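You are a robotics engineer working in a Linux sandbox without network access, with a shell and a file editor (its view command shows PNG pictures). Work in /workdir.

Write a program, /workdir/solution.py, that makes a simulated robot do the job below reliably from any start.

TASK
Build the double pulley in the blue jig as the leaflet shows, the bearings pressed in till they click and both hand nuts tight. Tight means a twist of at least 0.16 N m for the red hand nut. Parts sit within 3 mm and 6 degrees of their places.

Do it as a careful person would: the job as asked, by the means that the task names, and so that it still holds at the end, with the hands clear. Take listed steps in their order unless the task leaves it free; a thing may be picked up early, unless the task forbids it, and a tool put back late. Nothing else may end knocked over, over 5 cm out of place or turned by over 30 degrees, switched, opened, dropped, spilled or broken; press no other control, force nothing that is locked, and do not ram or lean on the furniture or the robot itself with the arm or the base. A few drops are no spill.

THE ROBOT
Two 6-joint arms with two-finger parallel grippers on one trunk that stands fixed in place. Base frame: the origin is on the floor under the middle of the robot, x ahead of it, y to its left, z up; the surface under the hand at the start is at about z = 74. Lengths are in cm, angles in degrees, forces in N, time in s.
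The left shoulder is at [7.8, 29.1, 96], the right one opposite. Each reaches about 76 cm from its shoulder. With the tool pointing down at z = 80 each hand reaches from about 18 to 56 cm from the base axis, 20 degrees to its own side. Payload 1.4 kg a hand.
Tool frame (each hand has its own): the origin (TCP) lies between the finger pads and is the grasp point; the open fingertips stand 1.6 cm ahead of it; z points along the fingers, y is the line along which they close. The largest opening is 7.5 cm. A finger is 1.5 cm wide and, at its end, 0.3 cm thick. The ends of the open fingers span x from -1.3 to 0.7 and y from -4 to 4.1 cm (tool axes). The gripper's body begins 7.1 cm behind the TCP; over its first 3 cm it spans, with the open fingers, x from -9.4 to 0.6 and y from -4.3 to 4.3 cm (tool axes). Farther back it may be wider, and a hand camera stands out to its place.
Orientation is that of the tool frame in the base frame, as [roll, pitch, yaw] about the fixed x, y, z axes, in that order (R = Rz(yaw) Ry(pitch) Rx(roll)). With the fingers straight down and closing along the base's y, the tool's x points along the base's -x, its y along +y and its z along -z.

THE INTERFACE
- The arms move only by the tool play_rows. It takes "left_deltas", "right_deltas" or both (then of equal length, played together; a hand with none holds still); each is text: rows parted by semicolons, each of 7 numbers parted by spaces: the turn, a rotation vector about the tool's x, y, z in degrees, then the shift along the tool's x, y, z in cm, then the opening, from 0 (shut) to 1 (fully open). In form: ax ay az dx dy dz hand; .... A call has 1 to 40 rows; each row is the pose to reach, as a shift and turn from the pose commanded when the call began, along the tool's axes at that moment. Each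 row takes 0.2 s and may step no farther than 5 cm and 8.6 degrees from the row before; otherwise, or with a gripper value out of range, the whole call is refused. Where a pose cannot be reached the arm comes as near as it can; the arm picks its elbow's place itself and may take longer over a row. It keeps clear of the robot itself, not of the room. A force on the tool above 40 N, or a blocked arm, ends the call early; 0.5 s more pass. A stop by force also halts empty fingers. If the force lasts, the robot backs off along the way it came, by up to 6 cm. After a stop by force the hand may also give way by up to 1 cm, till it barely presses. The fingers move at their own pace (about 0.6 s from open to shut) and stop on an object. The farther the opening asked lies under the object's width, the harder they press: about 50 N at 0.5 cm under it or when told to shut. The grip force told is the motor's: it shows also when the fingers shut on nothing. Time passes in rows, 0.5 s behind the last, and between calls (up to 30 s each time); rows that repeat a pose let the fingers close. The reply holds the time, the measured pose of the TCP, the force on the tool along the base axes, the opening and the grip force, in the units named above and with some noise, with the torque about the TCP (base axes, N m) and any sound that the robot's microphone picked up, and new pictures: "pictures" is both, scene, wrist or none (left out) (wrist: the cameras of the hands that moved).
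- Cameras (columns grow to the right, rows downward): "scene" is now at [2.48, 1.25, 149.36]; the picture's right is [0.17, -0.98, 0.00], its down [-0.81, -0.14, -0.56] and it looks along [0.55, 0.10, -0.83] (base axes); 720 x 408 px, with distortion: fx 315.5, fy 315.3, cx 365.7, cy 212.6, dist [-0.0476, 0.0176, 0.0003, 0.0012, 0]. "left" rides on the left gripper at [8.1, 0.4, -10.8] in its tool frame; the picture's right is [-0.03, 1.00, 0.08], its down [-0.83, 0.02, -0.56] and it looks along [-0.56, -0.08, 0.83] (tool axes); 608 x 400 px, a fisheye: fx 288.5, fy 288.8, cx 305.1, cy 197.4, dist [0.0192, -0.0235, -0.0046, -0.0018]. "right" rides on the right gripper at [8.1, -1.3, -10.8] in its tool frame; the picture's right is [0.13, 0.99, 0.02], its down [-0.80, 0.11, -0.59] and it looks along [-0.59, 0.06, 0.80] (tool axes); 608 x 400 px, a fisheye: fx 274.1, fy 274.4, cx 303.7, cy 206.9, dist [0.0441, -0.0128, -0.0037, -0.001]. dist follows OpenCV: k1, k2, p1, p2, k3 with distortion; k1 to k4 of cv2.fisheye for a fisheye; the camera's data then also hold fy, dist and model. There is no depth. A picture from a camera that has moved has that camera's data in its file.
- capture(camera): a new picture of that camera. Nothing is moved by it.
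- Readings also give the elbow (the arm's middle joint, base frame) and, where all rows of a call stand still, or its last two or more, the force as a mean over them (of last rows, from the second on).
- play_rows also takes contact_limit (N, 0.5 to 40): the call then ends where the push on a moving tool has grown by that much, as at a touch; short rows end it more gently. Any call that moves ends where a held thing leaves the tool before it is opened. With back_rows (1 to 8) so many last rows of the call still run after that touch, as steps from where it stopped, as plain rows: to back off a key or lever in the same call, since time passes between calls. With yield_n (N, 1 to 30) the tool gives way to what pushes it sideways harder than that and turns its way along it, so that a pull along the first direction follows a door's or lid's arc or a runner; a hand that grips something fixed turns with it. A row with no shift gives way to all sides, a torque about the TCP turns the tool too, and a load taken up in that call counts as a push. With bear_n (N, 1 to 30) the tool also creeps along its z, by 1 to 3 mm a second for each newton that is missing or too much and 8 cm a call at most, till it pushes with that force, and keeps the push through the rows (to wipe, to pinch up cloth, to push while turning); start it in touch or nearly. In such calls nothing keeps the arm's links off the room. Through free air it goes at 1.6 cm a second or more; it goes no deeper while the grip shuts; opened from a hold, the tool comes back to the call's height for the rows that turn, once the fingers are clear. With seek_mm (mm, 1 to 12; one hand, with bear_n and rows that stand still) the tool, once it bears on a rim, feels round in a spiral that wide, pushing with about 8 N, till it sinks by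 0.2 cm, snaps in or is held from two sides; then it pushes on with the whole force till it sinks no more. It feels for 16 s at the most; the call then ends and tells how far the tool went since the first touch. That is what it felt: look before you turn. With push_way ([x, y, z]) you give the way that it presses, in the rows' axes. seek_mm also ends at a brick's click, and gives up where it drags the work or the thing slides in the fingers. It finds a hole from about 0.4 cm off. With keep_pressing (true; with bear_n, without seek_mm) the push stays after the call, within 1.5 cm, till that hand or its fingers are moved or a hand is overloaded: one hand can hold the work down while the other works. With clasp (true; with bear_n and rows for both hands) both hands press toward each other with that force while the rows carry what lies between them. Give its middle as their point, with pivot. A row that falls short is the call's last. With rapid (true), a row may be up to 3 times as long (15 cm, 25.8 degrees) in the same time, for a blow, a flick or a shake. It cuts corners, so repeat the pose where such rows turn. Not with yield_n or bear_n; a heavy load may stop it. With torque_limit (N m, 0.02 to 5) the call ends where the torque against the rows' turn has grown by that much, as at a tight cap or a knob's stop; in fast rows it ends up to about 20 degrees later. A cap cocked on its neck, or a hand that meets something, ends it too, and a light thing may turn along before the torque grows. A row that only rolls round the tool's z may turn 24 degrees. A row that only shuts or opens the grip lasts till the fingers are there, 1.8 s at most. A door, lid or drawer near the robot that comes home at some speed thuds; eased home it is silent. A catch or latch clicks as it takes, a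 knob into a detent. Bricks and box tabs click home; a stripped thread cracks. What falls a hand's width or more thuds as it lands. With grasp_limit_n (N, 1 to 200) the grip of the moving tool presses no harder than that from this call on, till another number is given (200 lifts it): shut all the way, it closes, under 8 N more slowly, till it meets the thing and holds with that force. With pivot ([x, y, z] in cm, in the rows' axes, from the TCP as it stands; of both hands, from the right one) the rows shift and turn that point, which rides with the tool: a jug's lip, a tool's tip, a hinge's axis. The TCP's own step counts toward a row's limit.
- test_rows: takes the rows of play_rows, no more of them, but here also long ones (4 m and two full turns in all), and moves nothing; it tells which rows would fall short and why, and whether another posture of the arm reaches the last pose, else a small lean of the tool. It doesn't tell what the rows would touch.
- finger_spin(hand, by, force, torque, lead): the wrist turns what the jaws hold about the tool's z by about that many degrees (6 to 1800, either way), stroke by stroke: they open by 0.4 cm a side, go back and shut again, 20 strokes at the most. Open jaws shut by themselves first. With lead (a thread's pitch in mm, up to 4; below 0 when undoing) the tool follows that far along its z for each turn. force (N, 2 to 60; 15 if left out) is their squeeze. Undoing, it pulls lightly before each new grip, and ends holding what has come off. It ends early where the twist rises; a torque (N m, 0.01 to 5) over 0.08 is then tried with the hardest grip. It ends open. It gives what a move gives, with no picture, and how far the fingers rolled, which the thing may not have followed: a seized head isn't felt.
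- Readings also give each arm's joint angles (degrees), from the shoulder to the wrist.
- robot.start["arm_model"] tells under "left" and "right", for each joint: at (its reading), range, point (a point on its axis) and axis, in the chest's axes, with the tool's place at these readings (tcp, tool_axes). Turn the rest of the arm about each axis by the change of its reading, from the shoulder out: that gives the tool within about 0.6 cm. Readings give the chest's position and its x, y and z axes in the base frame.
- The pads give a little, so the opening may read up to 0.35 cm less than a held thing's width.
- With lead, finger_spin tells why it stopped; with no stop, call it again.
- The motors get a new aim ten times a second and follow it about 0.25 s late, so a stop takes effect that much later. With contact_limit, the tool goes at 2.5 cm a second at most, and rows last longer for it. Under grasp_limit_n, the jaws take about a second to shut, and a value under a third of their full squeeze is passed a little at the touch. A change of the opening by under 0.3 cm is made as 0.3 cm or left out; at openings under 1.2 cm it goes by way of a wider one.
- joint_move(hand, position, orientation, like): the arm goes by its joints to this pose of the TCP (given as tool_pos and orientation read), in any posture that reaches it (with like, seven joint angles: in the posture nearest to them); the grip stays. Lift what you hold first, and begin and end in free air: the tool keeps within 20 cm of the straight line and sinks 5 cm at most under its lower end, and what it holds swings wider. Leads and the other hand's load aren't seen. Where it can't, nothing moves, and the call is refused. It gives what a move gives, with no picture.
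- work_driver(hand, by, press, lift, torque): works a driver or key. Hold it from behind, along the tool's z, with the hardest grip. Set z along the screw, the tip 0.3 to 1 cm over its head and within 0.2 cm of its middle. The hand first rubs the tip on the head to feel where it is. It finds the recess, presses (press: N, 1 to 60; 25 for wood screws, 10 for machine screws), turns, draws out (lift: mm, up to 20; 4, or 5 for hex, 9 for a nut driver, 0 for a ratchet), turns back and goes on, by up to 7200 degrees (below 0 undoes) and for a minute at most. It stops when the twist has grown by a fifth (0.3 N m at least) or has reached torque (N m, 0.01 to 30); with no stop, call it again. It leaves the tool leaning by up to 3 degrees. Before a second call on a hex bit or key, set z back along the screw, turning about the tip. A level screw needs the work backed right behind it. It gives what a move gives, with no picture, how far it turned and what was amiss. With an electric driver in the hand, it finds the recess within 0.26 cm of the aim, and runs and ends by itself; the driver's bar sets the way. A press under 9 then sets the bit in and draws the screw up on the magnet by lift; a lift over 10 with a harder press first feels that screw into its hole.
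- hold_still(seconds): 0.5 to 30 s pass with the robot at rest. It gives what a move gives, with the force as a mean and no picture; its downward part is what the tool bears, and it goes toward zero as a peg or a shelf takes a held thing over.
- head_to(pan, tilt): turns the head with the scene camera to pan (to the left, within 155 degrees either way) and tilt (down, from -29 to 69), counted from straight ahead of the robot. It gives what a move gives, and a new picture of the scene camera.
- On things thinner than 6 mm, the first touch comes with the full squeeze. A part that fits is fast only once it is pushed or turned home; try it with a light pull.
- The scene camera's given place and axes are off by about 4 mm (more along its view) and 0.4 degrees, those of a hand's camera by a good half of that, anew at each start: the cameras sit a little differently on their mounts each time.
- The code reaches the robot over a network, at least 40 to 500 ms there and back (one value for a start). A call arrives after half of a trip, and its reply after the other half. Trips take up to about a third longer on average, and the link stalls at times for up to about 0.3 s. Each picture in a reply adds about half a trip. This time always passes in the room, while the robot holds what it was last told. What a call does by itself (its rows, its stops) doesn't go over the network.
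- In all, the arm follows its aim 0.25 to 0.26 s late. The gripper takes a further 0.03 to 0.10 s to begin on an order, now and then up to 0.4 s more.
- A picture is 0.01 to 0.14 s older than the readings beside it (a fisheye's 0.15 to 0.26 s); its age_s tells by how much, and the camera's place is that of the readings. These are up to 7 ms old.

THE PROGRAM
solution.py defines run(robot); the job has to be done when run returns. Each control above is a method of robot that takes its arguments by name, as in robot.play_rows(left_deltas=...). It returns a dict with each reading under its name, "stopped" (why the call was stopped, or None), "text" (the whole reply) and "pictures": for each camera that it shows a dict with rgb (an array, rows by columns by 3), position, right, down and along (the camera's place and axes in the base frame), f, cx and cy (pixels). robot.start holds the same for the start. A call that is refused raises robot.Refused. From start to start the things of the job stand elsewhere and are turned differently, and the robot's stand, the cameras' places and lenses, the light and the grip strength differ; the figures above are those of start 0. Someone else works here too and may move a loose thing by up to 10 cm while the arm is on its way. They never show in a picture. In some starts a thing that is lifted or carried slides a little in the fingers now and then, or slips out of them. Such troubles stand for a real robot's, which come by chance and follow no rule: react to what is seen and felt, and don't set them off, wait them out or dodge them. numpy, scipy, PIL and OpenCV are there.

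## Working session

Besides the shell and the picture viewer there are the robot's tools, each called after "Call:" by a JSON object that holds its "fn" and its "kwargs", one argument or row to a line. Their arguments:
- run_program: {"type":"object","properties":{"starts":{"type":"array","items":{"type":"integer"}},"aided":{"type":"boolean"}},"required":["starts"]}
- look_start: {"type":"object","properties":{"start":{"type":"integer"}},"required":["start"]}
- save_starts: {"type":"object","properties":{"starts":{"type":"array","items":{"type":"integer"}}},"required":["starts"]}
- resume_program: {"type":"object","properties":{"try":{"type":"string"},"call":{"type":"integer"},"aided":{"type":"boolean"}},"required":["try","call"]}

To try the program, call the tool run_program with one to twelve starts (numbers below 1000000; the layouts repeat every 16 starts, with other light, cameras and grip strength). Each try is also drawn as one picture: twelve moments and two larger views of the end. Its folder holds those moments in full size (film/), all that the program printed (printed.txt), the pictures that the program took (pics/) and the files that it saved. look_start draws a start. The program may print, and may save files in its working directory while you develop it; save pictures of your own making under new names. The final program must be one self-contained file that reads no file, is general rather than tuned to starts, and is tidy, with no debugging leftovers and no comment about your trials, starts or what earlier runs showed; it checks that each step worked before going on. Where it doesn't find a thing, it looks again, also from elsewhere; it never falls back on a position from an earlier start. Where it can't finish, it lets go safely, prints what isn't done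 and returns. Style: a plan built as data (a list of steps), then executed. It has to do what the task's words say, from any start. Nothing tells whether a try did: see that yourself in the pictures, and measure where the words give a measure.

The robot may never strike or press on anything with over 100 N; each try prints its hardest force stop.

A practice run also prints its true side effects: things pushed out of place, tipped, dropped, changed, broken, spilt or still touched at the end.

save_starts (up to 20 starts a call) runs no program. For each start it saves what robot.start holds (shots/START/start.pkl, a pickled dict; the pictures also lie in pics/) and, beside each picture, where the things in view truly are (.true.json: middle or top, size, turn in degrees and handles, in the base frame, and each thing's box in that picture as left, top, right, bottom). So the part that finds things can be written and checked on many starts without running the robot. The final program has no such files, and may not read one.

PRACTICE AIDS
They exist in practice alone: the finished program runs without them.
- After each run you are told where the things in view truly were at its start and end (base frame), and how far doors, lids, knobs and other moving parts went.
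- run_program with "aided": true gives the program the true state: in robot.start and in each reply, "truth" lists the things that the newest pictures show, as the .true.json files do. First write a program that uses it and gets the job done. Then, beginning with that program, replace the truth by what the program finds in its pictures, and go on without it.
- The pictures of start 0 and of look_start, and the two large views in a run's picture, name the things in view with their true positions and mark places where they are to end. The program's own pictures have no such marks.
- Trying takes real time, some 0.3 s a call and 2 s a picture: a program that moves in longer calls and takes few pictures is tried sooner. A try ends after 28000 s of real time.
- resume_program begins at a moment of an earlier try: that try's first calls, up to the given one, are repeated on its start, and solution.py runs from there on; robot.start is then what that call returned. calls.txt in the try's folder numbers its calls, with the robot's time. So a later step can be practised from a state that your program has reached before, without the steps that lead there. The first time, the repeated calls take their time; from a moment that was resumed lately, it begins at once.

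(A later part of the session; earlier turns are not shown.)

```bash
cd /workdir && cat src/j_workplace.py src/g_robot.py dev/p_hem.py; cat dev/build.sh
```

```text
# --------------------------------------------------------------------------------------
# The workplace: what lies where, and the looking around that keeps this up to date.
# --------------------------------------------------------------------------------------

PARTS = [PLATE, GUARD, COVER] + 2 * [BUSH, WHEEL, BEARING, SPACER, NUT]


class Workplace:
    def __init__(self, body):
        self.body, self.belief = body, body.belief
        self.jig, self.parts = self.belief.add(JIG), [self.belief.add(kind) for kind in PARTS]
        self.area = BEFORE_ROBOT  # the cells where parts may lie
        self.to_leaflet = None  # for each cell, how far it lies before the leaflet's foot
        self.rest = None  # the pose of the rest on which the drilled plate waits
        self.failed = []  # the tool poses with which the present step has been tried in vain
        self.handled = None  # the thing last reached for, until it is seen where it lies

    def loose(self, kind=None):
        return [thing for thing in self.parts if thing.carrier is None and kind in (None, thing.kind)]

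    def at_hand(self, kind):
        return [thing for thing in self.loose(kind) if not thing.missing]

    def overview(self, pan):
        for arm in self.body.arms.values():
            arm.park()
        self.body.call("head_to", pan=pan, tilt=58)
        return View(self.body, "scene")

    def outlook(self, side, bearing, radius):
        """A view from a hand's camera, from high up."""
        position = (SHOULDERS[side] + turn(Z, bearing) @ X * radius) * [1, 1, 0] + (self.belief.table + 22) * Z
        self.body.use(side).travel(pose(position, tool_axes(bearing, 15)), FULL_OPENING)
        return View(self.body, side)

    def survey(self):
        """Find the jig, the table's edges and the parts, and learn how each arm misreads itself."""
        for pan in (0, -25, 25):
            if self.jig.missing:
                self.chart_table(Chart(self.overview(pan), BEFORE_ROBOT))
        if self.jig.missing:
            raise Setback("the jig is nowhere to be seen")
        for side, shoulder in SHOULDERS.items():
            bearing = heading(self.belief.place(self.jig)[:3, 3] - shoulder)
            self.outlook(side, bearing, 30).align()
            view = self.outlook(side, bearing + shoulder[1], 34)
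            view.track_all()
            self.review(view, afresh=(BEARING, SPACER))
        for thing in self.parts:
            if thing.missing:
                self.look_around(thing)

    def chart_table(self, chart):
        chart.find(self.jig)
        if self.jig.missing:
            return
        jig = self.belief.relative(self.jig, None).place
        along, behind, _ = np.moveaxis(apply(inverse(jig), GROUND) * np.sign(jig[0, 1]), -1, 0)
        chart.area = chart.table_top(fringe=0) & (np.hypot(along, behind) < 55) & (np.abs(GROUND[..., 1]) < 72)
        chart.find_missing()
        top = chart.table_top(fringe=5)
        leaflet = ~top & (behind > 8) & (np.abs(along) < 32)
        self.area, self.to_leaflet = top & (np.hypot(along, behind) < 62), depth_in(~leaflet) - depth_in(leaflet)

    def review(self, view, afresh=()):
        """Search a picture for the loose things that are not where they were, and for all of some kinds."""
        if view.camera == "scene" and any(plate.missing for plate in self.loose(PLATE)):
            afresh = (*afresh, COVER)  # the studded plate may have been taken for the drilled one
        for thing in self.loose():
            if view.shows(thing) or view.misses(thing):
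                thing.missing = thing.kind in afresh or not view.shows(thing)
        if any(thing.missing for thing in self.parts):
            Chart(view, self.area).find_missing()
        for cover in self.loose(COVER):
            place = None if cover.missing else self.belief.relative(cover, None).place
            if place is not None and cover is not self.handled and abs(place[2, 3] - COVER.raised) < 0.45:
                self.rest = place

    def lookouts(self, near):
        """Views in which to search: first of the place where a thing was last, then of everywhere."""
        if near is not None:
            side = min(SHOULDERS, key=lambda side: np.linalg.norm(near - SHOULDERS[side]))
            offset = near - SHOULDERS[side]
            for back in (20, 12):
                yield self.outlook(side, heading(offset), max(np.hypot(*offset[:2]) - back, 22))
        yield self.overview(heading(self.belief.place(self.jig)[:3, 3]))
        for side, radius, bearing in itertools.product(SHOULDERS, (24, 40), (-50, -20, 10, 40)):
            yield self.outlook(side, bearing * np.sign(SHOULDERS[side][1]), radius)

    def last_seen(self, thing):
        return None if thing.local is None else self.belief.place(thing)[:3, 3]

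    def look_around(self, thing):
        """Look from one place after another until a missing thing shows."""
        for view in self.lookouts(self.last_seen(thing)):
            view.track_all()
            self.review(view)
            if not thing.missing:
                return

    def account(self, bound_for=None):
        """Find out what became of the thing last handled. If it was over the pose it was bound for, it may lie there."""
        thing = self.handled
        if thing:
            near = self.last_seen(thing)
            was_over = near is not None and bound_for is not None and np.linalg.norm(near[:2] - bound_for[:2, 3]) < 3
            if not (was_over and self.examine(thing, bound_for)):
                self.hunt(thing, near)
        self.handled = None

    def hunt(self, thing, near):
        """Find a thing again, wherever and however it lies."""
        thing.local, thing.missing, examined = None, True, []
        for index, view in enumerate(self.lookouts(near)):
            view.track_all()
            guesses = [pose(point - thing.kind.middle) for point in Chart(view, self.area).blobs(thing.kind)]
            self.review(view, afresh=(BEARING, SPACER) if index > 2 else ())
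            if not thing.missing:
                guesses.insert(0, self.belief.place(thing))
            for guess in guesses:
                if all(np.linalg.norm((guess - other)[:3, 3]) > 2 for other in examined):
                    examined.append(guess)
                    if self.examine(thing, guess):
                        return
                thing.local, thing.missing = None, True
        raise Setback(f"no {thing.kind.name} is to be seen")

    def examine(self, thing, guess):
        """Look closely from several sides for a thing near a pose. Returns whether it is there, and takes in how it lies."""
        kind, belief, thing.local, thing.missing = thing.kind, self.belief, None, True
        side, tools = Planner(self).viewpoints(apply(guess, kind.middle), kind)
        if not tools:
            return False
        arm, views = self.body.use(side), []
        for tool in tools:
            arm.travel(tool, FULL_OPENING)
            arm.glide(tool, stride=1.0)
            views.append(View(self.body, side))
            views[-1].track_all()
            views[-1].keep()
        quality, place = self.best_lie(thing, guess, [Chart(view, self.area) for view in views])
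        place = inverse(belief.place(None)) @ place
        stands = tilt(place) < 12 and abs(place[2, 3]) < 0.4
        if quality < (0.4 if stands else 0.45):
            return False
        if stands:
            belief.lay(thing, pose(place[:3, 3] * [1, 1, 0], turn(Z, heading(place[:3, 0]))))
        else:
            belief.toss(thing, place, 8)
        views[-1].kept, thing.missing = None, False
        views[-1].track(thing)
        return True

    def best_lie(self, thing, guess, charts):
        """The pose near a guess, any way up, at which a thing shows best in several charts, and how well it does."""
        kind, scale = thing.kind, self.belief.scale
        places = lying_poses(kind, apply(guess, kind.middle), charts, scale)[:24]
        places += [shifted(guess, up * Z) for up in (self.belief.table - guess[2, 3], -0.5, 0, 0.7, 1.4, 2.1)]
        for count in (8, 4, 1):
            trials = sorted((self.trial(thing, place, charts) for place in places), key=lambda trial: -trial[0])[:count]
            places = [place @ over for _, place in trials for over in (np.eye(4), pose(kind.height * scale * Z, turn(X, 180)))]
        return trials[0][0], min(places, key=tilt) if kind.reversible else places[0]

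    def trial(self, thing, place, charts):
        """How well a thing shows in several charts once it is fitted near a pose, and its fitted pose."""
        with self.belief.supposing():
            self.belief.toss(thing, inverse(self.belief.place(None)) @ place, 22)
            for chart in charts:
                self.belief.unsettle(thing, spread(0.16, 0.1, 3.5 / thing.kind.reach, 3.5 / thing.kind.reach))
                chart.view.track(thing)
            place, sightings = self.belief.place(thing), [chart.view.seen[thing] for chart in charts if chart.view.seen[thing]]
            matched = sum(seen.quality * seen.count * ramp(seen.surprise, 11, 4) for seen in sightings)
            edges = matched / (sum(seen.count for seen in sightings) + 40)
            colour = np.mean([chart.agreement(thing) for chart in charts])
            sunk = self.belief.table - apply(place, thing.kind.rims * self.belief.scale)[:, 2].min()
            return edges * ramp(colour, -0.3, 0.55) * ramp(sunk, 1.0, 0.3), place

    def strays(self):
        """The loose things that lie askew, or on the jig."""
        def astray(place):
            on_jig = (np.abs(apply(inverse(self.belief.place(self.jig)), place[:3, 3])[:2]) < JIG.outline.max(axis=0)).all()
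            return tilt(place) > 8 or on_jig
        return [thing for thing in self.at_hand(None) if astray(self.belief.place(thing))]

    def supply(self, kind):
        """The loose things of a kind whose place is known; if there is none, one is searched for."""
        if not self.at_hand(kind):
            self.handled = self.loose(kind)[0]
            self.account()
        return self.at_hand(kind)


# --------------------------------------------------------------------------------------
# Moving the arms. Goals are true poses; the belief turns them into what the motors read.
# --------------------------------------------------------------------------------------

FULL_OPENING = 7.5
TRAVEL_HEIGHT = 11.5
PINCH = np.array([-0.1, 0.0, 1.0])  # the middle of the pads' ends
FINGERTIPS = np.array([[0.65, 0.0, 1.62], [-0.5, 0.0, 1.62]])
FRICTION_LAG = np.array([0.26, 0.5, 0.4, 0.33, 0.2, 0.29])
STIFFNESS = np.radians([8000, 8000, 8000, 1000, 1000, 1000])  # N cm for a degree
BACKLASH = np.array([0.17, 0, 0, 0, 0.1, 0.1])


class Setback(Exception):
    """A step went wrong and has to be tried afresh."""


def eased(count):
    """Shares of a way, from just after 0 up to 1, that start and end gently."""
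    return (1 - np.cos(np.linspace(0, np.pi, count + 1)[1:])) / 2


class Body:
    """The robot, its latest readings and the belief that they feed."""

    def __init__(self, robot):
        self.robot, self.belief, self.readings, self.clicks = robot, Belief(), dict(robot.start), 0
        self.arms, self.in_use = {side: Arm(self, side) for side in SHOULDERS}, None

    def call(self, control, **arguments):
        try:
            reply = getattr(self.robot, control)(**arguments)
        except self.robot.Refused as refusal:
            raise Setback(f"the robot refused {control}: {refusal}") from refusal
        self.readings.update(reply)
        self.clicks += len(re.findall(r"heard:.*(?:snap|click)", reply["text"]))
        for side, arm in self.arms.items():
            self.belief.read(side, arm.angles)
        return reply

    def aim_at_readings(self):
        """A stop or a move by the joints leaves both arms aiming at where they are."""
        for arm in self.arms.values():
            arm.command = arm.reading

    def use(self, side):
        """One arm, with the other out of its way."""
        for arm in self.arms.values():
            if arm.side != side:
                arm.park()
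        self.in_use = self.arms[side]
        return self.in_use


class Arm:
    def __init__(self, body, side):
        self.body, self.belief, self.side = body, body.belief, side
        self.command, self.command_is_known, self.gap = self.reading, True, FULL_OPENING
        self.held, self.grip, self.held_width = None, None, 0.0
        self.mount_is_known = False

    def sensed(self, name):
        return np.asarray(self.body.readings[f"{self.side}_{name}"], float)

    @property
    def reading(self):
        return pose(self.sensed("tool_pos"), Rotation.from_euler("xyz", self.sensed("orientation"), True).as_matrix())

    @property
    def angles(self):
        return joint_angles(self.side, self.reading)

    @property
    def opening(self):
        return float(self.sensed("opening"))

    @property
    def twist(self):
        """The torque, in N m, that withstands a clockwise turn about the upright."""
        return self.sensed("moment")[2]

    @property
    def place(self):
        return self.belief.place(self.side)

    @property
    def load(self):
        """The pose of the held thing in the tool's frame."""
        return self.belief.relative(self.held, self.side).place

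    def play(self, commands, **options):
        """Send poses as the motors read them, one a row. Returns why it stopped, or None."""
        rows = [self.command]
        for command in commands:
            start, step = rows[-1], difference(command, rows[-1])
            count = int(max(np.linalg.norm(step[:3]) / 4.8, np.degrees(np.linalg.norm(step[3:])) / 8.3)) + 1
            rows += [nudged(start, step * (index + 1) / count) for index in range(count)]
        for first in range(1, len(rows), 40):
            steps = inverse(self.command) @ np.array(rows[first:first + 40])
            table = [[*np.degrees(rotation_vector(step[:3, :3])), *step[:3, 3], self.gap / FULL_OPENING] for step in steps]
            text = "; ".join(" ".join(f"{value:.4f}" for value in row) for row in table)
            reply = self.body.call("play_rows", **{f"{self.side}_deltas": text}, **options)
            stopped = reply["stopped"] or ("out of reach" if "out of reach" in reply["text"] else None)
            if stopped:
                self.command_is_known = False
                self.body.aim_at_readings()
                return stopped
            self.command = rows[first:first + 40][-1]
        return None

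    def strain(self, angles, force, point):
        """How far the soft joints must be told to go on for a point on the tool to exert a force."""
        return force @ joint_slopes(link_frames(self.side, angles), point)[:3] / STIFFNESS

    def play_angles(self, path, **options):
        if self.held:
            weight, middle = self.held.kind.weight * self.belief.scale ** 3, apply(self.load, Z)
            path = [angles + self.strain(angles, weight * Z, middle) for angles in path]
        return self.play([link_frames(self.side, angles)[-1] for angles in np.clip(path, *JOINT_RANGES.T)], **options)

    def move(self, path):
        stopped = self.play_angles(path)
        if stopped:
            raise Setback(f"the {self.side} arm was stopped: {stopped}")

    def shut(self):
        self.gap = 0.0
        self.play([self.command] * 2)

    def open(self, gap):
        """Stop pressing on anything, and open the fingers."""
        self.held, self.gap = None, min(gap, FULL_OPENING)
        self.play_angles([self.angles] * 2)

    def swing(self, goal):
        """Move briskly by the joints to a true pose, without dipping on the way."""
        start, end = self.angles, self.belief.angles_for(self.side, goal)
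        tools = [link_frames(self.side, angles)[-1] for angles in np.linspace(start, end, 7)]
        steps = np.array([difference(*pair) for pair in itertools.pairwise(tools)]).reshape(-1, 2, 3)
        shares = np.r_[eased(int(6 * (np.linalg.norm(steps, axis=2) / [2.2, np.radians(5.0)]).max()) + 2), 1]
        path = np.array([link_frames(self.side, start + (end - start) * share)[-1] for share in shares])
        path[:, 2, 3] = np.maximum(path[:, 2, 3], min(tools[0][2, 3], tools[-1][2, 3]))
        self.move(joint_angles(self.side, path))

    def glide(self, goal, stride=0.5, push=0.0):
        """Move on a straight line to a true pose, leading each joint by its friction, and bearing down with a force."""
        start, step = self.place, difference(goal, self.place)
        count = int(max(np.linalg.norm(step[:3]) / stride, np.degrees(np.linalg.norm(step[3:])) / 4)) + 3
        shares = np.r_[0, eased(count)]
        path = self.belief.angles_for(self.side, np.array([nudged(start, step * share) for share in shares]))
        path += self.strain(path[0], -push * Z, PINCH)
        leads = FRICTION_LAG * np.tanh(np.diff(path, axis=0) / np.diff(shares)[:, None] / 0.08)
        self.move([*(path[1:] + leads), path[-1] + leads[-1], path[-1]])

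    def rub(self, centre, push, radius, twist, turns=4):
        """Bear down lightly on the held thing and circle with it round a true pose, outward and back."""
        point, shares = self.load[:3, 3], np.linspace(0, 1, 8 * turns + 1)
        sizes, phases = np.interp(shares, [0, 0.7, 1], [0, 1, 0]), 2 * np.pi * turns * shares
        steps = np.zeros((len(shares), 6))
        steps[:, [0, 1, 5]] = np.c_[radius * np.cos(phases), radius * np.sin(phases), np.radians(twist) * np.sin(0.62 * phases)]
        tools = [nudged(centre @ pose(point), size * step) @ pose(-point) for size, step in zip(sizes, steps)]
        path = self.belief.angles_for(self.side, np.array(tools))
        leads = (FRICTION_LAG + BACKLASH) * np.tanh(np.diff(path, axis=0) / 0.05)
        pressed = self.strain(path[0], -push * Z, point)
        self.move([*(path[1:] + leads + pressed), path[-1] + pressed])

    def push(self, point, most):
        """Press down with a point of the tool, harder and harder, then ease off. Returns whether it clicked."""
        angles, clicks, force, stopped = self.angles, self.body.clicks, 0, None
        while force < most and self.body.clicks == clicks and not stopped:
            stopped = self.play_angles([angles + self.strain(angles, -(force + more) * Z, point) for more in (1.3, 2.7, 4)])
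            force += 4
        self.play_angles([angles + self.strain(angles, -less * Z, point) for less in np.linspace(0 if stopped else force, 0, 8)[1:]])
        return self.body.clicks > clicks

    def orbit(self, start, axis, yaws, push=0.0, **options):
        """Go through a true pose's turns about the upright through a point. Returns why it stopped, or None."""
        path = self.belief.angles_for(self.side, np.array([spin(axis, yaw) @ start for yaw in yaws]))
        return self.play_angles([angles + self.strain(angles, -push * Z, PINCH) for angles in path], **options)

    def within_reach(self, tool):
        """A pose, drawn in toward the shoulder as far as it takes to reach it."""
        inward = unit((SHOULDERS[self.side] - tool[:3, 3]) * [1, 1, 0])
        tools = np.array([shifted(tool, inward * distance) for distance in np.arange(0, 20, 0.25)])
        angles = self.belief.angles_for(self.side, tools)
        return tools[np.argmax((joint_margin(angles) > 1.5) & (angles[:, 2] > 34))]

    def above(self, tool):
        """The pose over a given one at which the fingers and their load pass over everything."""
        points = np.vstack([FINGERTIPS, apply(self.load, self.held.kind.rims)]) if self.held else FINGERTIPS
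        lowest = apply(tool, points)[:, 2].min() - self.belief.table
        return self.within_reach(shifted(tool, max(TRAVEL_HEIGHT - lowest, 0) * Z))

    def rise(self):
        if self.above(self.place)[2, 3] > self.place[2, 3] + 0.7:
            self.glide(self.above(self.place), stride=1.0)
        if not self.command_is_known:
            # After a stop the motors' aim is known only roughly; a move to a stated pose fixes it again.
            self.command_is_known = True
            self.body.aim_at_readings()
            self.body.call("joint_move", hand=self.side, position=self.sensed("tool_pos").tolist(),
                           orientation=self.sensed("orientation").tolist())

    def travel(self, tool, gap=None):
        """Go up, and across to above a true pose."""
        self.rise()
        self.gap = self.gap if gap is None else gap
        self.swing(self.above(tool))

    def park(self):
        outward = np.sign(SHOULDERS[self.side][1])
        parked = pose([22, 55 * outward, 98], tool_axes(55 * outward, 0))
        if np.linalg.norm(difference(parked, self.place)[:3]) > 4:
            self.travel(parked, FULL_OPENING)



_bp=build_plan
_take0=Fitter.take
DONE=[]
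def _take1(f,c):
    arm=_take0(f,c)
    if c.thing.kind is PLATE and not DONE and np.linalg.norm((c.goal-f.belief.place(f.workplace.jig))[:2,3])<3:
        DONE.append(1); d=[1.0,1.6,1.3,0.8][int(abs(REC.start['left_tool_pos'][0])*100)%4]; T('SLIDE',d)
        arm.glide(shifted(arm.place,-3*Z)); arm.gap=2.0; arm.play([arm.command]*3); arm.glide(shifted(arm.place,d*Z)); arm.shut(); arm.glide(shifted(arm.place,3*Z))
    return arm
Fitter.take=_take1
def _hem(f):
    if 2 in DONE: return
    b=f.belief; t=f.workplace.supply(COVER)[0]; J=b.place(f.workplace.jig); s=np.sign(J[0,1])
    g=[0.3,0.5,0.4,0.2][int(abs(REC.start['left_tool_pos'][1])*100)%4]; T('HEM',g)
    goal=J@pose([1,s*((4.98+2.18)*b.scale+g),2.3]); P=Planner(f.workplace); c=P.carry(t,b.place(t),goal)
    if c.cost>30:
        f.move_over(P.relay(t,goal,P)); c=Planner(f.workplace).carry(t,b.place(t),goal)
    arm=f.take(c); _,place=Planner(f.workplace).leave(arm,goal,2.5); f.set_down(arm,place); DONE.append(2)
def _get(f):
    f.fetch(COVER,0); f.let_go()
def build_plan():
    p=_bp(); return [p[0],p[1],p[2],Step('hem',_hem),Step('get',_get),p[-1]]
#!/bin/bash
# build.sh [final]
cd /workdir; cat src/[a-z]_*.py > solution.py; [ "$1" = final ] || cat dev/trace.py >> solution.py; [ -f "$1" ] && cat $1 >> solution.py; python -m py_compile solution.py && wc -l solution.py
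```

```bash
cd /workdir && cat src/h_eyes.py | sed -n 1,126p; grep -n "COVER" src/b_sizes.py; cat src/a_geometry.py | sed -n 1,89p; cat dev/trace.py | head -80
```

```text
# --------------------------------------------------------------------------------------
# Looking: every picture refines the belief by the known things in it.
# --------------------------------------------------------------------------------------

CLEAREST_FIRST = [NUT, WHEEL, GUARD, JIG, BUSH, PLATE, BEARING, SPACER, COVER]


class View:
    """A new picture, tied to the belief about the camera that took it."""

    def __init__(self, body, camera):
        self.belief, self.camera, self.arm = body.belief, camera, body.arms.get(camera)
        self.picture = Picture(body.call("capture", camera=camera)["pictures"][camera])
        self.mount = inverse(self.arm.reading) @ self.picture.reported if self.arm else self.picture.reported
        self.seen, self.kept = {}, None
        if self.arm and not self.arm.mount_is_known and not self.arm.held:
            self.track_fingers()

    def mounted(self):
        return Estimate(self.mount) @ self.belief.adjusted(np.eye(4), self.belief.mounts[self.camera])

    def eye(self):
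        if self.kept:
            return self.belief.frame(None) @ self.kept
        return self.belief.frame(self.camera) @ self.mounted() if self.arm else self.mounted()

    def keep(self):
        """Tie the picture to the table, so that it stays good when the arm moves on."""
        self.kept = Estimate(inverse(self.belief.place(None)) @ self.eye().place)

    def expected(self, thing):
        return self.belief.unscaled(self.eye().inverse() @ self.belief.frame(thing))

    def solids(self, things):
        eye, scale = inverse(self.eye().place), self.belief.scale
        places = [eye @ self.belief.place(thing) for thing in things]
        return [(thing.kind.prisms, pose(place[:3, 3] / scale, place[:3, :3])) for thing, place in zip(things, places)]

    def gripper(self):
        if not self.arm:
            return []
        return gripper_solids(inverse(self.mounted().place), self.arm.opening, self.belief.scale)

    def sight(self, thing):
        expected = self.expected(thing)
        others = self.solids([other for other in self.belief.known() if other is not thing]) + self.gripper()
        return sight(self.picture, thing.kind.prisms, expected.place, self.belief.doubt(expected), others)

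    def shows(self, thing, surprise=6.5):
        sighting = self.seen.get(thing)
        return bool(sighting) and sighting.quality > (0.35 if thing.kind.faint else 0.4) and sighting.surprise < surprise

    def misses(self, thing):
        """Whether a thing should be in plain view but does not show."""
        return bool(self.seen.get(thing)) and self.seen[thing].count > 40 and not self.shows(thing, surprise=9)

    def track(self, thing):
        """Look for a thing where it should be, and learn from it if it is there."""
        sighting = self.seen[thing] = self.sight(thing)
        if self.shows(thing):
            self.belief.learn(sighting.rows @ self.expected(thing).slope, sighting.values)

    def track_all(self, but=None):
        for thing in sorted(self.belief.known(), key=lambda thing: CLEAREST_FIRST.index(thing.kind)):
            if thing is not but:
                self.track(thing)

    def follow(self, thing, stir, about=None):
        """Track all things, last one that has likely stirred a little and may have been jolted far more."""
        self.track_all(but=thing)
        self.belief.unsettle(thing, stir, about)
        calm = self.sight(thing)
        with self.belief.supposing():
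            self.belief.unsettle(thing, 10 * stir, about)
            jolted = self.sight(thing)
        if calm and jolted and jolted.quality > 0.48:
            if jolted.quality * jolted.count > (1.12 if calm.surprise < 5 else 0.98) * calm.quality * calm.count:
                self.belief.unsettle(thing, 10 * stir, about)
        self.track(thing)

    def catch_up(self, thing, stir, about, drops):
        """If the held thing shows poorly, see whether it has slid down in the fingers by one of some lengths."""
        def slide(drop):
            down = Estimate(pose(-drop * self.arm.place[2, :3]))
            self.belief.put(thing, self.camera, down @ self.belief.relative(thing, self.camera))
            self.belief.unsettle(thing, stir, about)

        def quality(drop):
            with self.belief.supposing():
                slide(drop)
                sighting = self.sight(thing)
            return sighting.quality if sighting else 0.0

        unmoved = quality(0.0) if len(drops) else 1.0
        if unmoved < 0.52:
            best, drop = max((quality(drop), drop) for drop in drops)
            if best > max(unmoved + 0.1, 0.5):
                slide(drop)

    def align(self):
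        """Track all things while the camera's pose is still vague: begin with the one that makes the rest fit best."""
        merits = {}
        for anchor in self.belief.known():
            if anchor.kind.reach > 2:
                with self.belief.supposing():
                    self.track(anchor)
                    if self.shows(anchor):
                        self.track_all(but=anchor)
                        merits[anchor] = sum(self.seen[thing].quality - 0.4 for thing in self.seen if self.shows(thing))
        if not merits:
            raise Setback(f"the {self.camera} camera shows none of the known things")
        anchor = max(merits, key=merits.get)
        self.track(anchor)
        self.track_all(but=anchor)

    def track_fingers(self):
        """Learn how the camera sits on the gripper from where the fingertips show."""
        (fronts, place), _ = gripper_solids(np.eye(4), self.arm.opening, 1.0)
        tips = [Prism(BLACK, front.starts[front.starts[:, 1] > -2], 0.6, 0.65, shows="top") for front in fronts[1:]]
        expected = self.eye().inverse() @ self.belief.frame(self.camera) @ Estimate(place)
        sighting = sight(self.picture, tips, expected.place, self.belief.doubt(expected), [])
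        if sighting and sighting.quality > 0.43 and sighting.surprise < 6.5:
            self.belief.learn(sighting.rows @ expected.slope, sighting.values)
            self.arm.mount_is_known = True


68:COVER = Kind("drilled plate", [
"""Builds the double pulley in the blue jig.

Models of the parts are fitted to the edges in every picture. That tells both where the parts are and
how the soft arms misread themselves. The plan at the end of the file lists the steps of the leaflet;
each is checked by eye, by ear or by feel, and is tried afresh if it has not worked.
"""

import itertools
import re
from contextlib import contextmanager
from dataclasses import dataclass, replace

import cv2
import numpy as np
from scipy.spatial.transform import Rotation

# --------------------------------------------------------------------------------------
# Poses. Lengths are in cm, angles in degrees unless a name says otherwise.
# --------------------------------------------------------------------------------------

X, Y, Z = np.eye(3)


def rotation(vector_rad):
    return cv2.Rodrigues(np.asarray(vector_rad, float))[0]


def turn(axis, angle):
    return rotation(np.radians(angle) * np.asarray(axis))


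def rotation_vector(matrix):
    """The rotation vector of a matrix, in radians."""
    skew = (matrix - matrix.T)[[2, 0, 1], [1, 2, 0]] / 2
    sine, cosine = np.linalg.norm(skew), (np.trace(matrix) - 1) / 2
    if cosine < 0:
        return Rotation.from_matrix(matrix).as_rotvec()
    return skew * (np.arctan2(sine, cosine) / sine if sine > 1e-9 else 1.0)


def pose(position=(0, 0, 0), axes=np.eye(3)):
    matrix = np.eye(4)
    matrix[:3, :3], matrix[:3, 3] = axes, position
    return matrix


def spin(point, yaw):
    """The turn about the upright through a point."""
    return pose(point, turn(Z, yaw)) @ pose(-point)


def inverse(matrix):
    return pose(-matrix[:3, :3].T @ matrix[:3, 3], matrix[:3, :3].T)


def apply(matrix, points):
    return np.asarray(points) @ matrix[:3, :3].T + matrix[:3, 3]


def nudged(matrix, step):
    """The pose shifted by step[:3] and turned about its own origin by step[3:] (radians)."""
    return pose(matrix[:3, 3] + step[:3], rotation(step[3:]) @ matrix[:3, :3])


def shifted(matrix, shift):
    return pose(matrix[:3, 3] + shift, matrix[:3, :3])


def difference(to, start):
    """The step that nudges one pose into another."""
    return np.concatenate([to[:3, 3] - start[:3, 3], rotation_vector(to[:3, :3] @ start[:3, :3].T)])


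def unit(vectors):
    return vectors / (np.linalg.norm(vectors, axis=-1, keepdims=True) + 1e-12)


def heading(vector):
    return np.degrees(np.arctan2(vector[1], vector[0]))


def wrapped(angle, period=360.0):
    return (angle + period / 2) % period - period / 2


def tilt(matrix):
    return np.degrees(np.arccos(np.clip(matrix[2, 2], -1, 1)))




# ---- dev tracing ----
import pickle,time,sys,functools,os
np.set_printoptions(legacy='1.25',linewidth=220,formatter={'float':lambda v:f'{v:.2f}'})
class Rec:
    def __init__(s,robot): s.r=robot; s.start=robot.start; s.Refused=robot.Refused; s.log=[]; s.n=0; s.views={}
    def __getattr__(s,name):
        def f(**kw):
            try: r=getattr(s.r,name)(**kw)
            except s.Refused as e: s.log.append((name,kw,str(e))); raise
            s.n+=1; s.log.append((name,kw,{**r,'pictures':{c:{k:v for k,v in p.items() if k!='rgb'} for c,p in (r.get('pictures') or {}).items()}}))
            extra=[l for l in r['text'].split('\n') if not l.startswith(('left_','right_','left joints','right joints','clock','chest','head pan','taken','played','stops so far'))]
            if extra or r.get('stopped'): T('   >>',name,r.get('stopped'),extra)
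            return r
        return f
REC=None; TF=None
def T(*a): print(REC.n,*a,file=TF,flush=True)
def nm(t): return t.kind.name.split()[0][:4]+str(t.unknowns.start//6-11)
def _wrap(cls,name,before=None,after=None):
    old=getattr(cls,name)
    @functools.wraps(old)
    def f(self,*a,**k):
        if before: before(self,*a,**k)
        r=old(self,*a,**k)
        if after: after(r,self,*a,**k)
        return r
    setattr(cls,name,f)
def _keep(v): REC.views[REC.n]=(v.camera,[(t.kind.name,v.solids([t])[0][1],v.seen.get(t) and v.seen[t].quality) for t in v.belief.known()],v.arm and (inverse(v.eye().place)@v.arm.place,v.arm.opening,v.belief.scale))
TN={PLATE:'studded side plate',GUARD:'orange cable guard',COVER:'drilled side plate',BUSH:'brass bush',WHEEL:'black pulley wheel',SPACER:'white spacer',BEARING:'ball bearing',NUT:'red hand nut'}
def _true(b,t):
    c=apply(b.place(t),[0,0,t.kind.height/2*b.scale]); ts=[u for u in REC.log[-1][2].get('truth',[]) if u['name']==TN.get(t.kind)]
    if not ts: return ''
    u=min(ts,key=lambda u:np.linalg.norm(c-u['centre'])); d=c-u['centre']
    return f"TRUE d[{d[0]:.1f} {d[1]:.1f} {d[2]:.1f}] t{u.get('tilt')}"
def _follow(r,v,t,*a,**k):
    _keep(v); b=v.belief; s=v.seen.get(t); f=sys._getframe(2); who=[]
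    while f and len(who)<1:
        if not f.f_code.co_name.startswith(('watch','f','passed')) or f.f_code.co_name in('fit',): who.append(f.f_code.co_name)
        f=f.f_back
    base=FIT.base; P=b.relative(t,base if t is not base else FIT.workplace.jig).place; H=b.relative(t,v.camera).place; A=v.arm.place; d=apply(A,PINCH)-b.place(t)[:3,3]; fw=unit(np.cross(A[:3,1],Z))
    T(f"  {who[0][:8]:8s} {v.camera[0]} {nm(t)}",f"q{s.quality:.2f}/{s.surprise:.1f}/{s.count}" if s else 'UNSEEN','' if v.shows(t) else 'NO',f"base{P[:3,3]/b.scale} y{heading(P[:3,0]):.1f} t{tilt(P):.1f} pinch{np.array([d@fw,d@A[:3,1],d[2]])} op{v.arm.opening:.2f} F{v.arm.sensed('wrist_force')[2]:.0f}",_true(b,t),*[f'!{nm(o)}:{x.quality:.2f}/{x.surprise:.0f}' for o,x in v.seen.items() if x and o is not t and not v.shows(o) and x.count>30])
_wrap(View,'follow',after=_follow)
_wrap(Workplace,'review',after=lambda r,w,v,*a,**k:(_keep(v),any(t.missing for t in w.parts) and T('  missing',[nm(t) for t in w.parts if t.missing])))
_wrap(Chart,'find',after=lambda r,c,t:t.missing or c.view.camera=='scene' and REC.n<6 or T('  found',nm(t),c.belief.place(t)[:3,3]))
def _take(f,c):
    A=f.belief.place(c.thing)@c.hold; B=c.goal@c.hold
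    T(f" take {nm(c.thing)} {c.side} cost {c.cost:.1f} pitch {np.degrees(np.arcsin(-A[2,0])):.0f} roll {np.degrees(np.arcsin(A[2,1])):.0f} at {A[:2,3]} q",f.belief.angles_for(c.side,A).round().astype(int),f"to {B[:2,3]}",f.belief.angles_for(c.side,B).round().astype(int))
_wrap(Fitter,'take',before=_take)
_wrap(Planner,'sweep',after=lambda r,*a:T('  sweep',a[-1],r))
_wrap(Fitter,'stroke',after=lambda r,f,a,n,*m:T(f"  stroke {'TIGHT' if r else 'STOP' if n in f.snug else ''} M{a.twist}"))
_co=carry_out
def carry_out(fitter,step):
    global FIT; FIT=fitter; T('STEP',step.text,f'cpu {time.process_time():.0f} scale {fitter.belief.scale:.3f}'); return _co(fitter,step)
_wrap(Setback,'__init__',before=lambda s,m:T('SETBACK',m))
_run=run
def run(robot):
    global REC,TF
    REC=Rec(robot); TF=open('trace.txt','w')
    try: _run(REC)
    finally: pickle.dump((REC.log,REC.views,{**robot.start,'pictures':{}}),open('log.pkl','wb'))
_wrap(Arm,'rub',before=lambda *a,**k:T('  rub'))
_wrap(Arm,'push',after=lambda r,a,p,m:T('  push',m,r))
_wrap(Workplace,'examine',before=lambda w,t,p:(T('  examine',nm(t),p[:3,3]),TRIALS.clear()),after=lambda r,w,t,p:T('  examined',r,*[f'{q:.2f}/t{tilt(P):.0f}' for q,P in sorted(TRIALS[-10:],key=lambda x:-x[0])[:6]],*([w.belief.relative(t,None).place[:3,3],f't{tilt(w.belief.place(t)):.0f}',_true(w.belief,t)] if r else [])))
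TRIALS=[]
_wrap(Workplace,'trial',after=lambda r,*a:TRIALS.append(r))
_lp=lying_poses
def lying_poses(kind,point,charts,scale):
    import copy,types
    b=charts[0].belief; vs=[]
    for c in charts:
        v=c.view; vs.append(dict(camera=v.camera,picture={**vars(v.picture),'rgb':v.picture.rgb.astype(np.float16)},mount=v.mount,kept=v.kept.place,opening=v.arm.opening))
    B={**vars(b),'things':[(t.kind.name,t.unknowns,t.local,b.things.index(t.carrier) if isinstance(t.carrier,Thing) else t.carrier,t.missing) for t in b.things]}
    pickle.dump((kind.name,point,vs,B,np.packbits(charts[0].area),REC.log[-1][2].get('truth')),open(f'ex{REC.n}.pkl','wb'))
    return _lp(kind,point,charts,scale)
_wrap(Planner,'resting',after=lambda r,p,a:T(f"  resting {r[:3,3]} t{tilt(r):.0f} pitch {pitch_of(r@inverse(a.load)):.0f}",p.belief.angles_for(a.side,r@inverse(a.load)).round().astype(int)))
_wrap(Planner,'righting',after=lambda c,p,t:T(f"  right {nm(t)} {c.side} cost {c.cost:.0f}",*([f"pitch {pitch_of(c.goal@c.hold):.0f} roll {np.degrees(np.arcsin((c.goal@c.hold)[2,1])):.0f} rel {pitch_of(c.hold):.0f} w {c.grip.width} cant {np.degrees(np.arcsin(c.hold[2,1])):.0f}"] if c.side else [])))
_wrap(Planner,'drag',after=lambda c,p,t:T(f"  drag {c.side} cost {c.cost:.0f} hold {c.hold[:3,3]} pitch {pitch_of(c.goal@c.hold):.0f} shift {(c.goal-p.belief.place(t))[:2,3]}"))
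```

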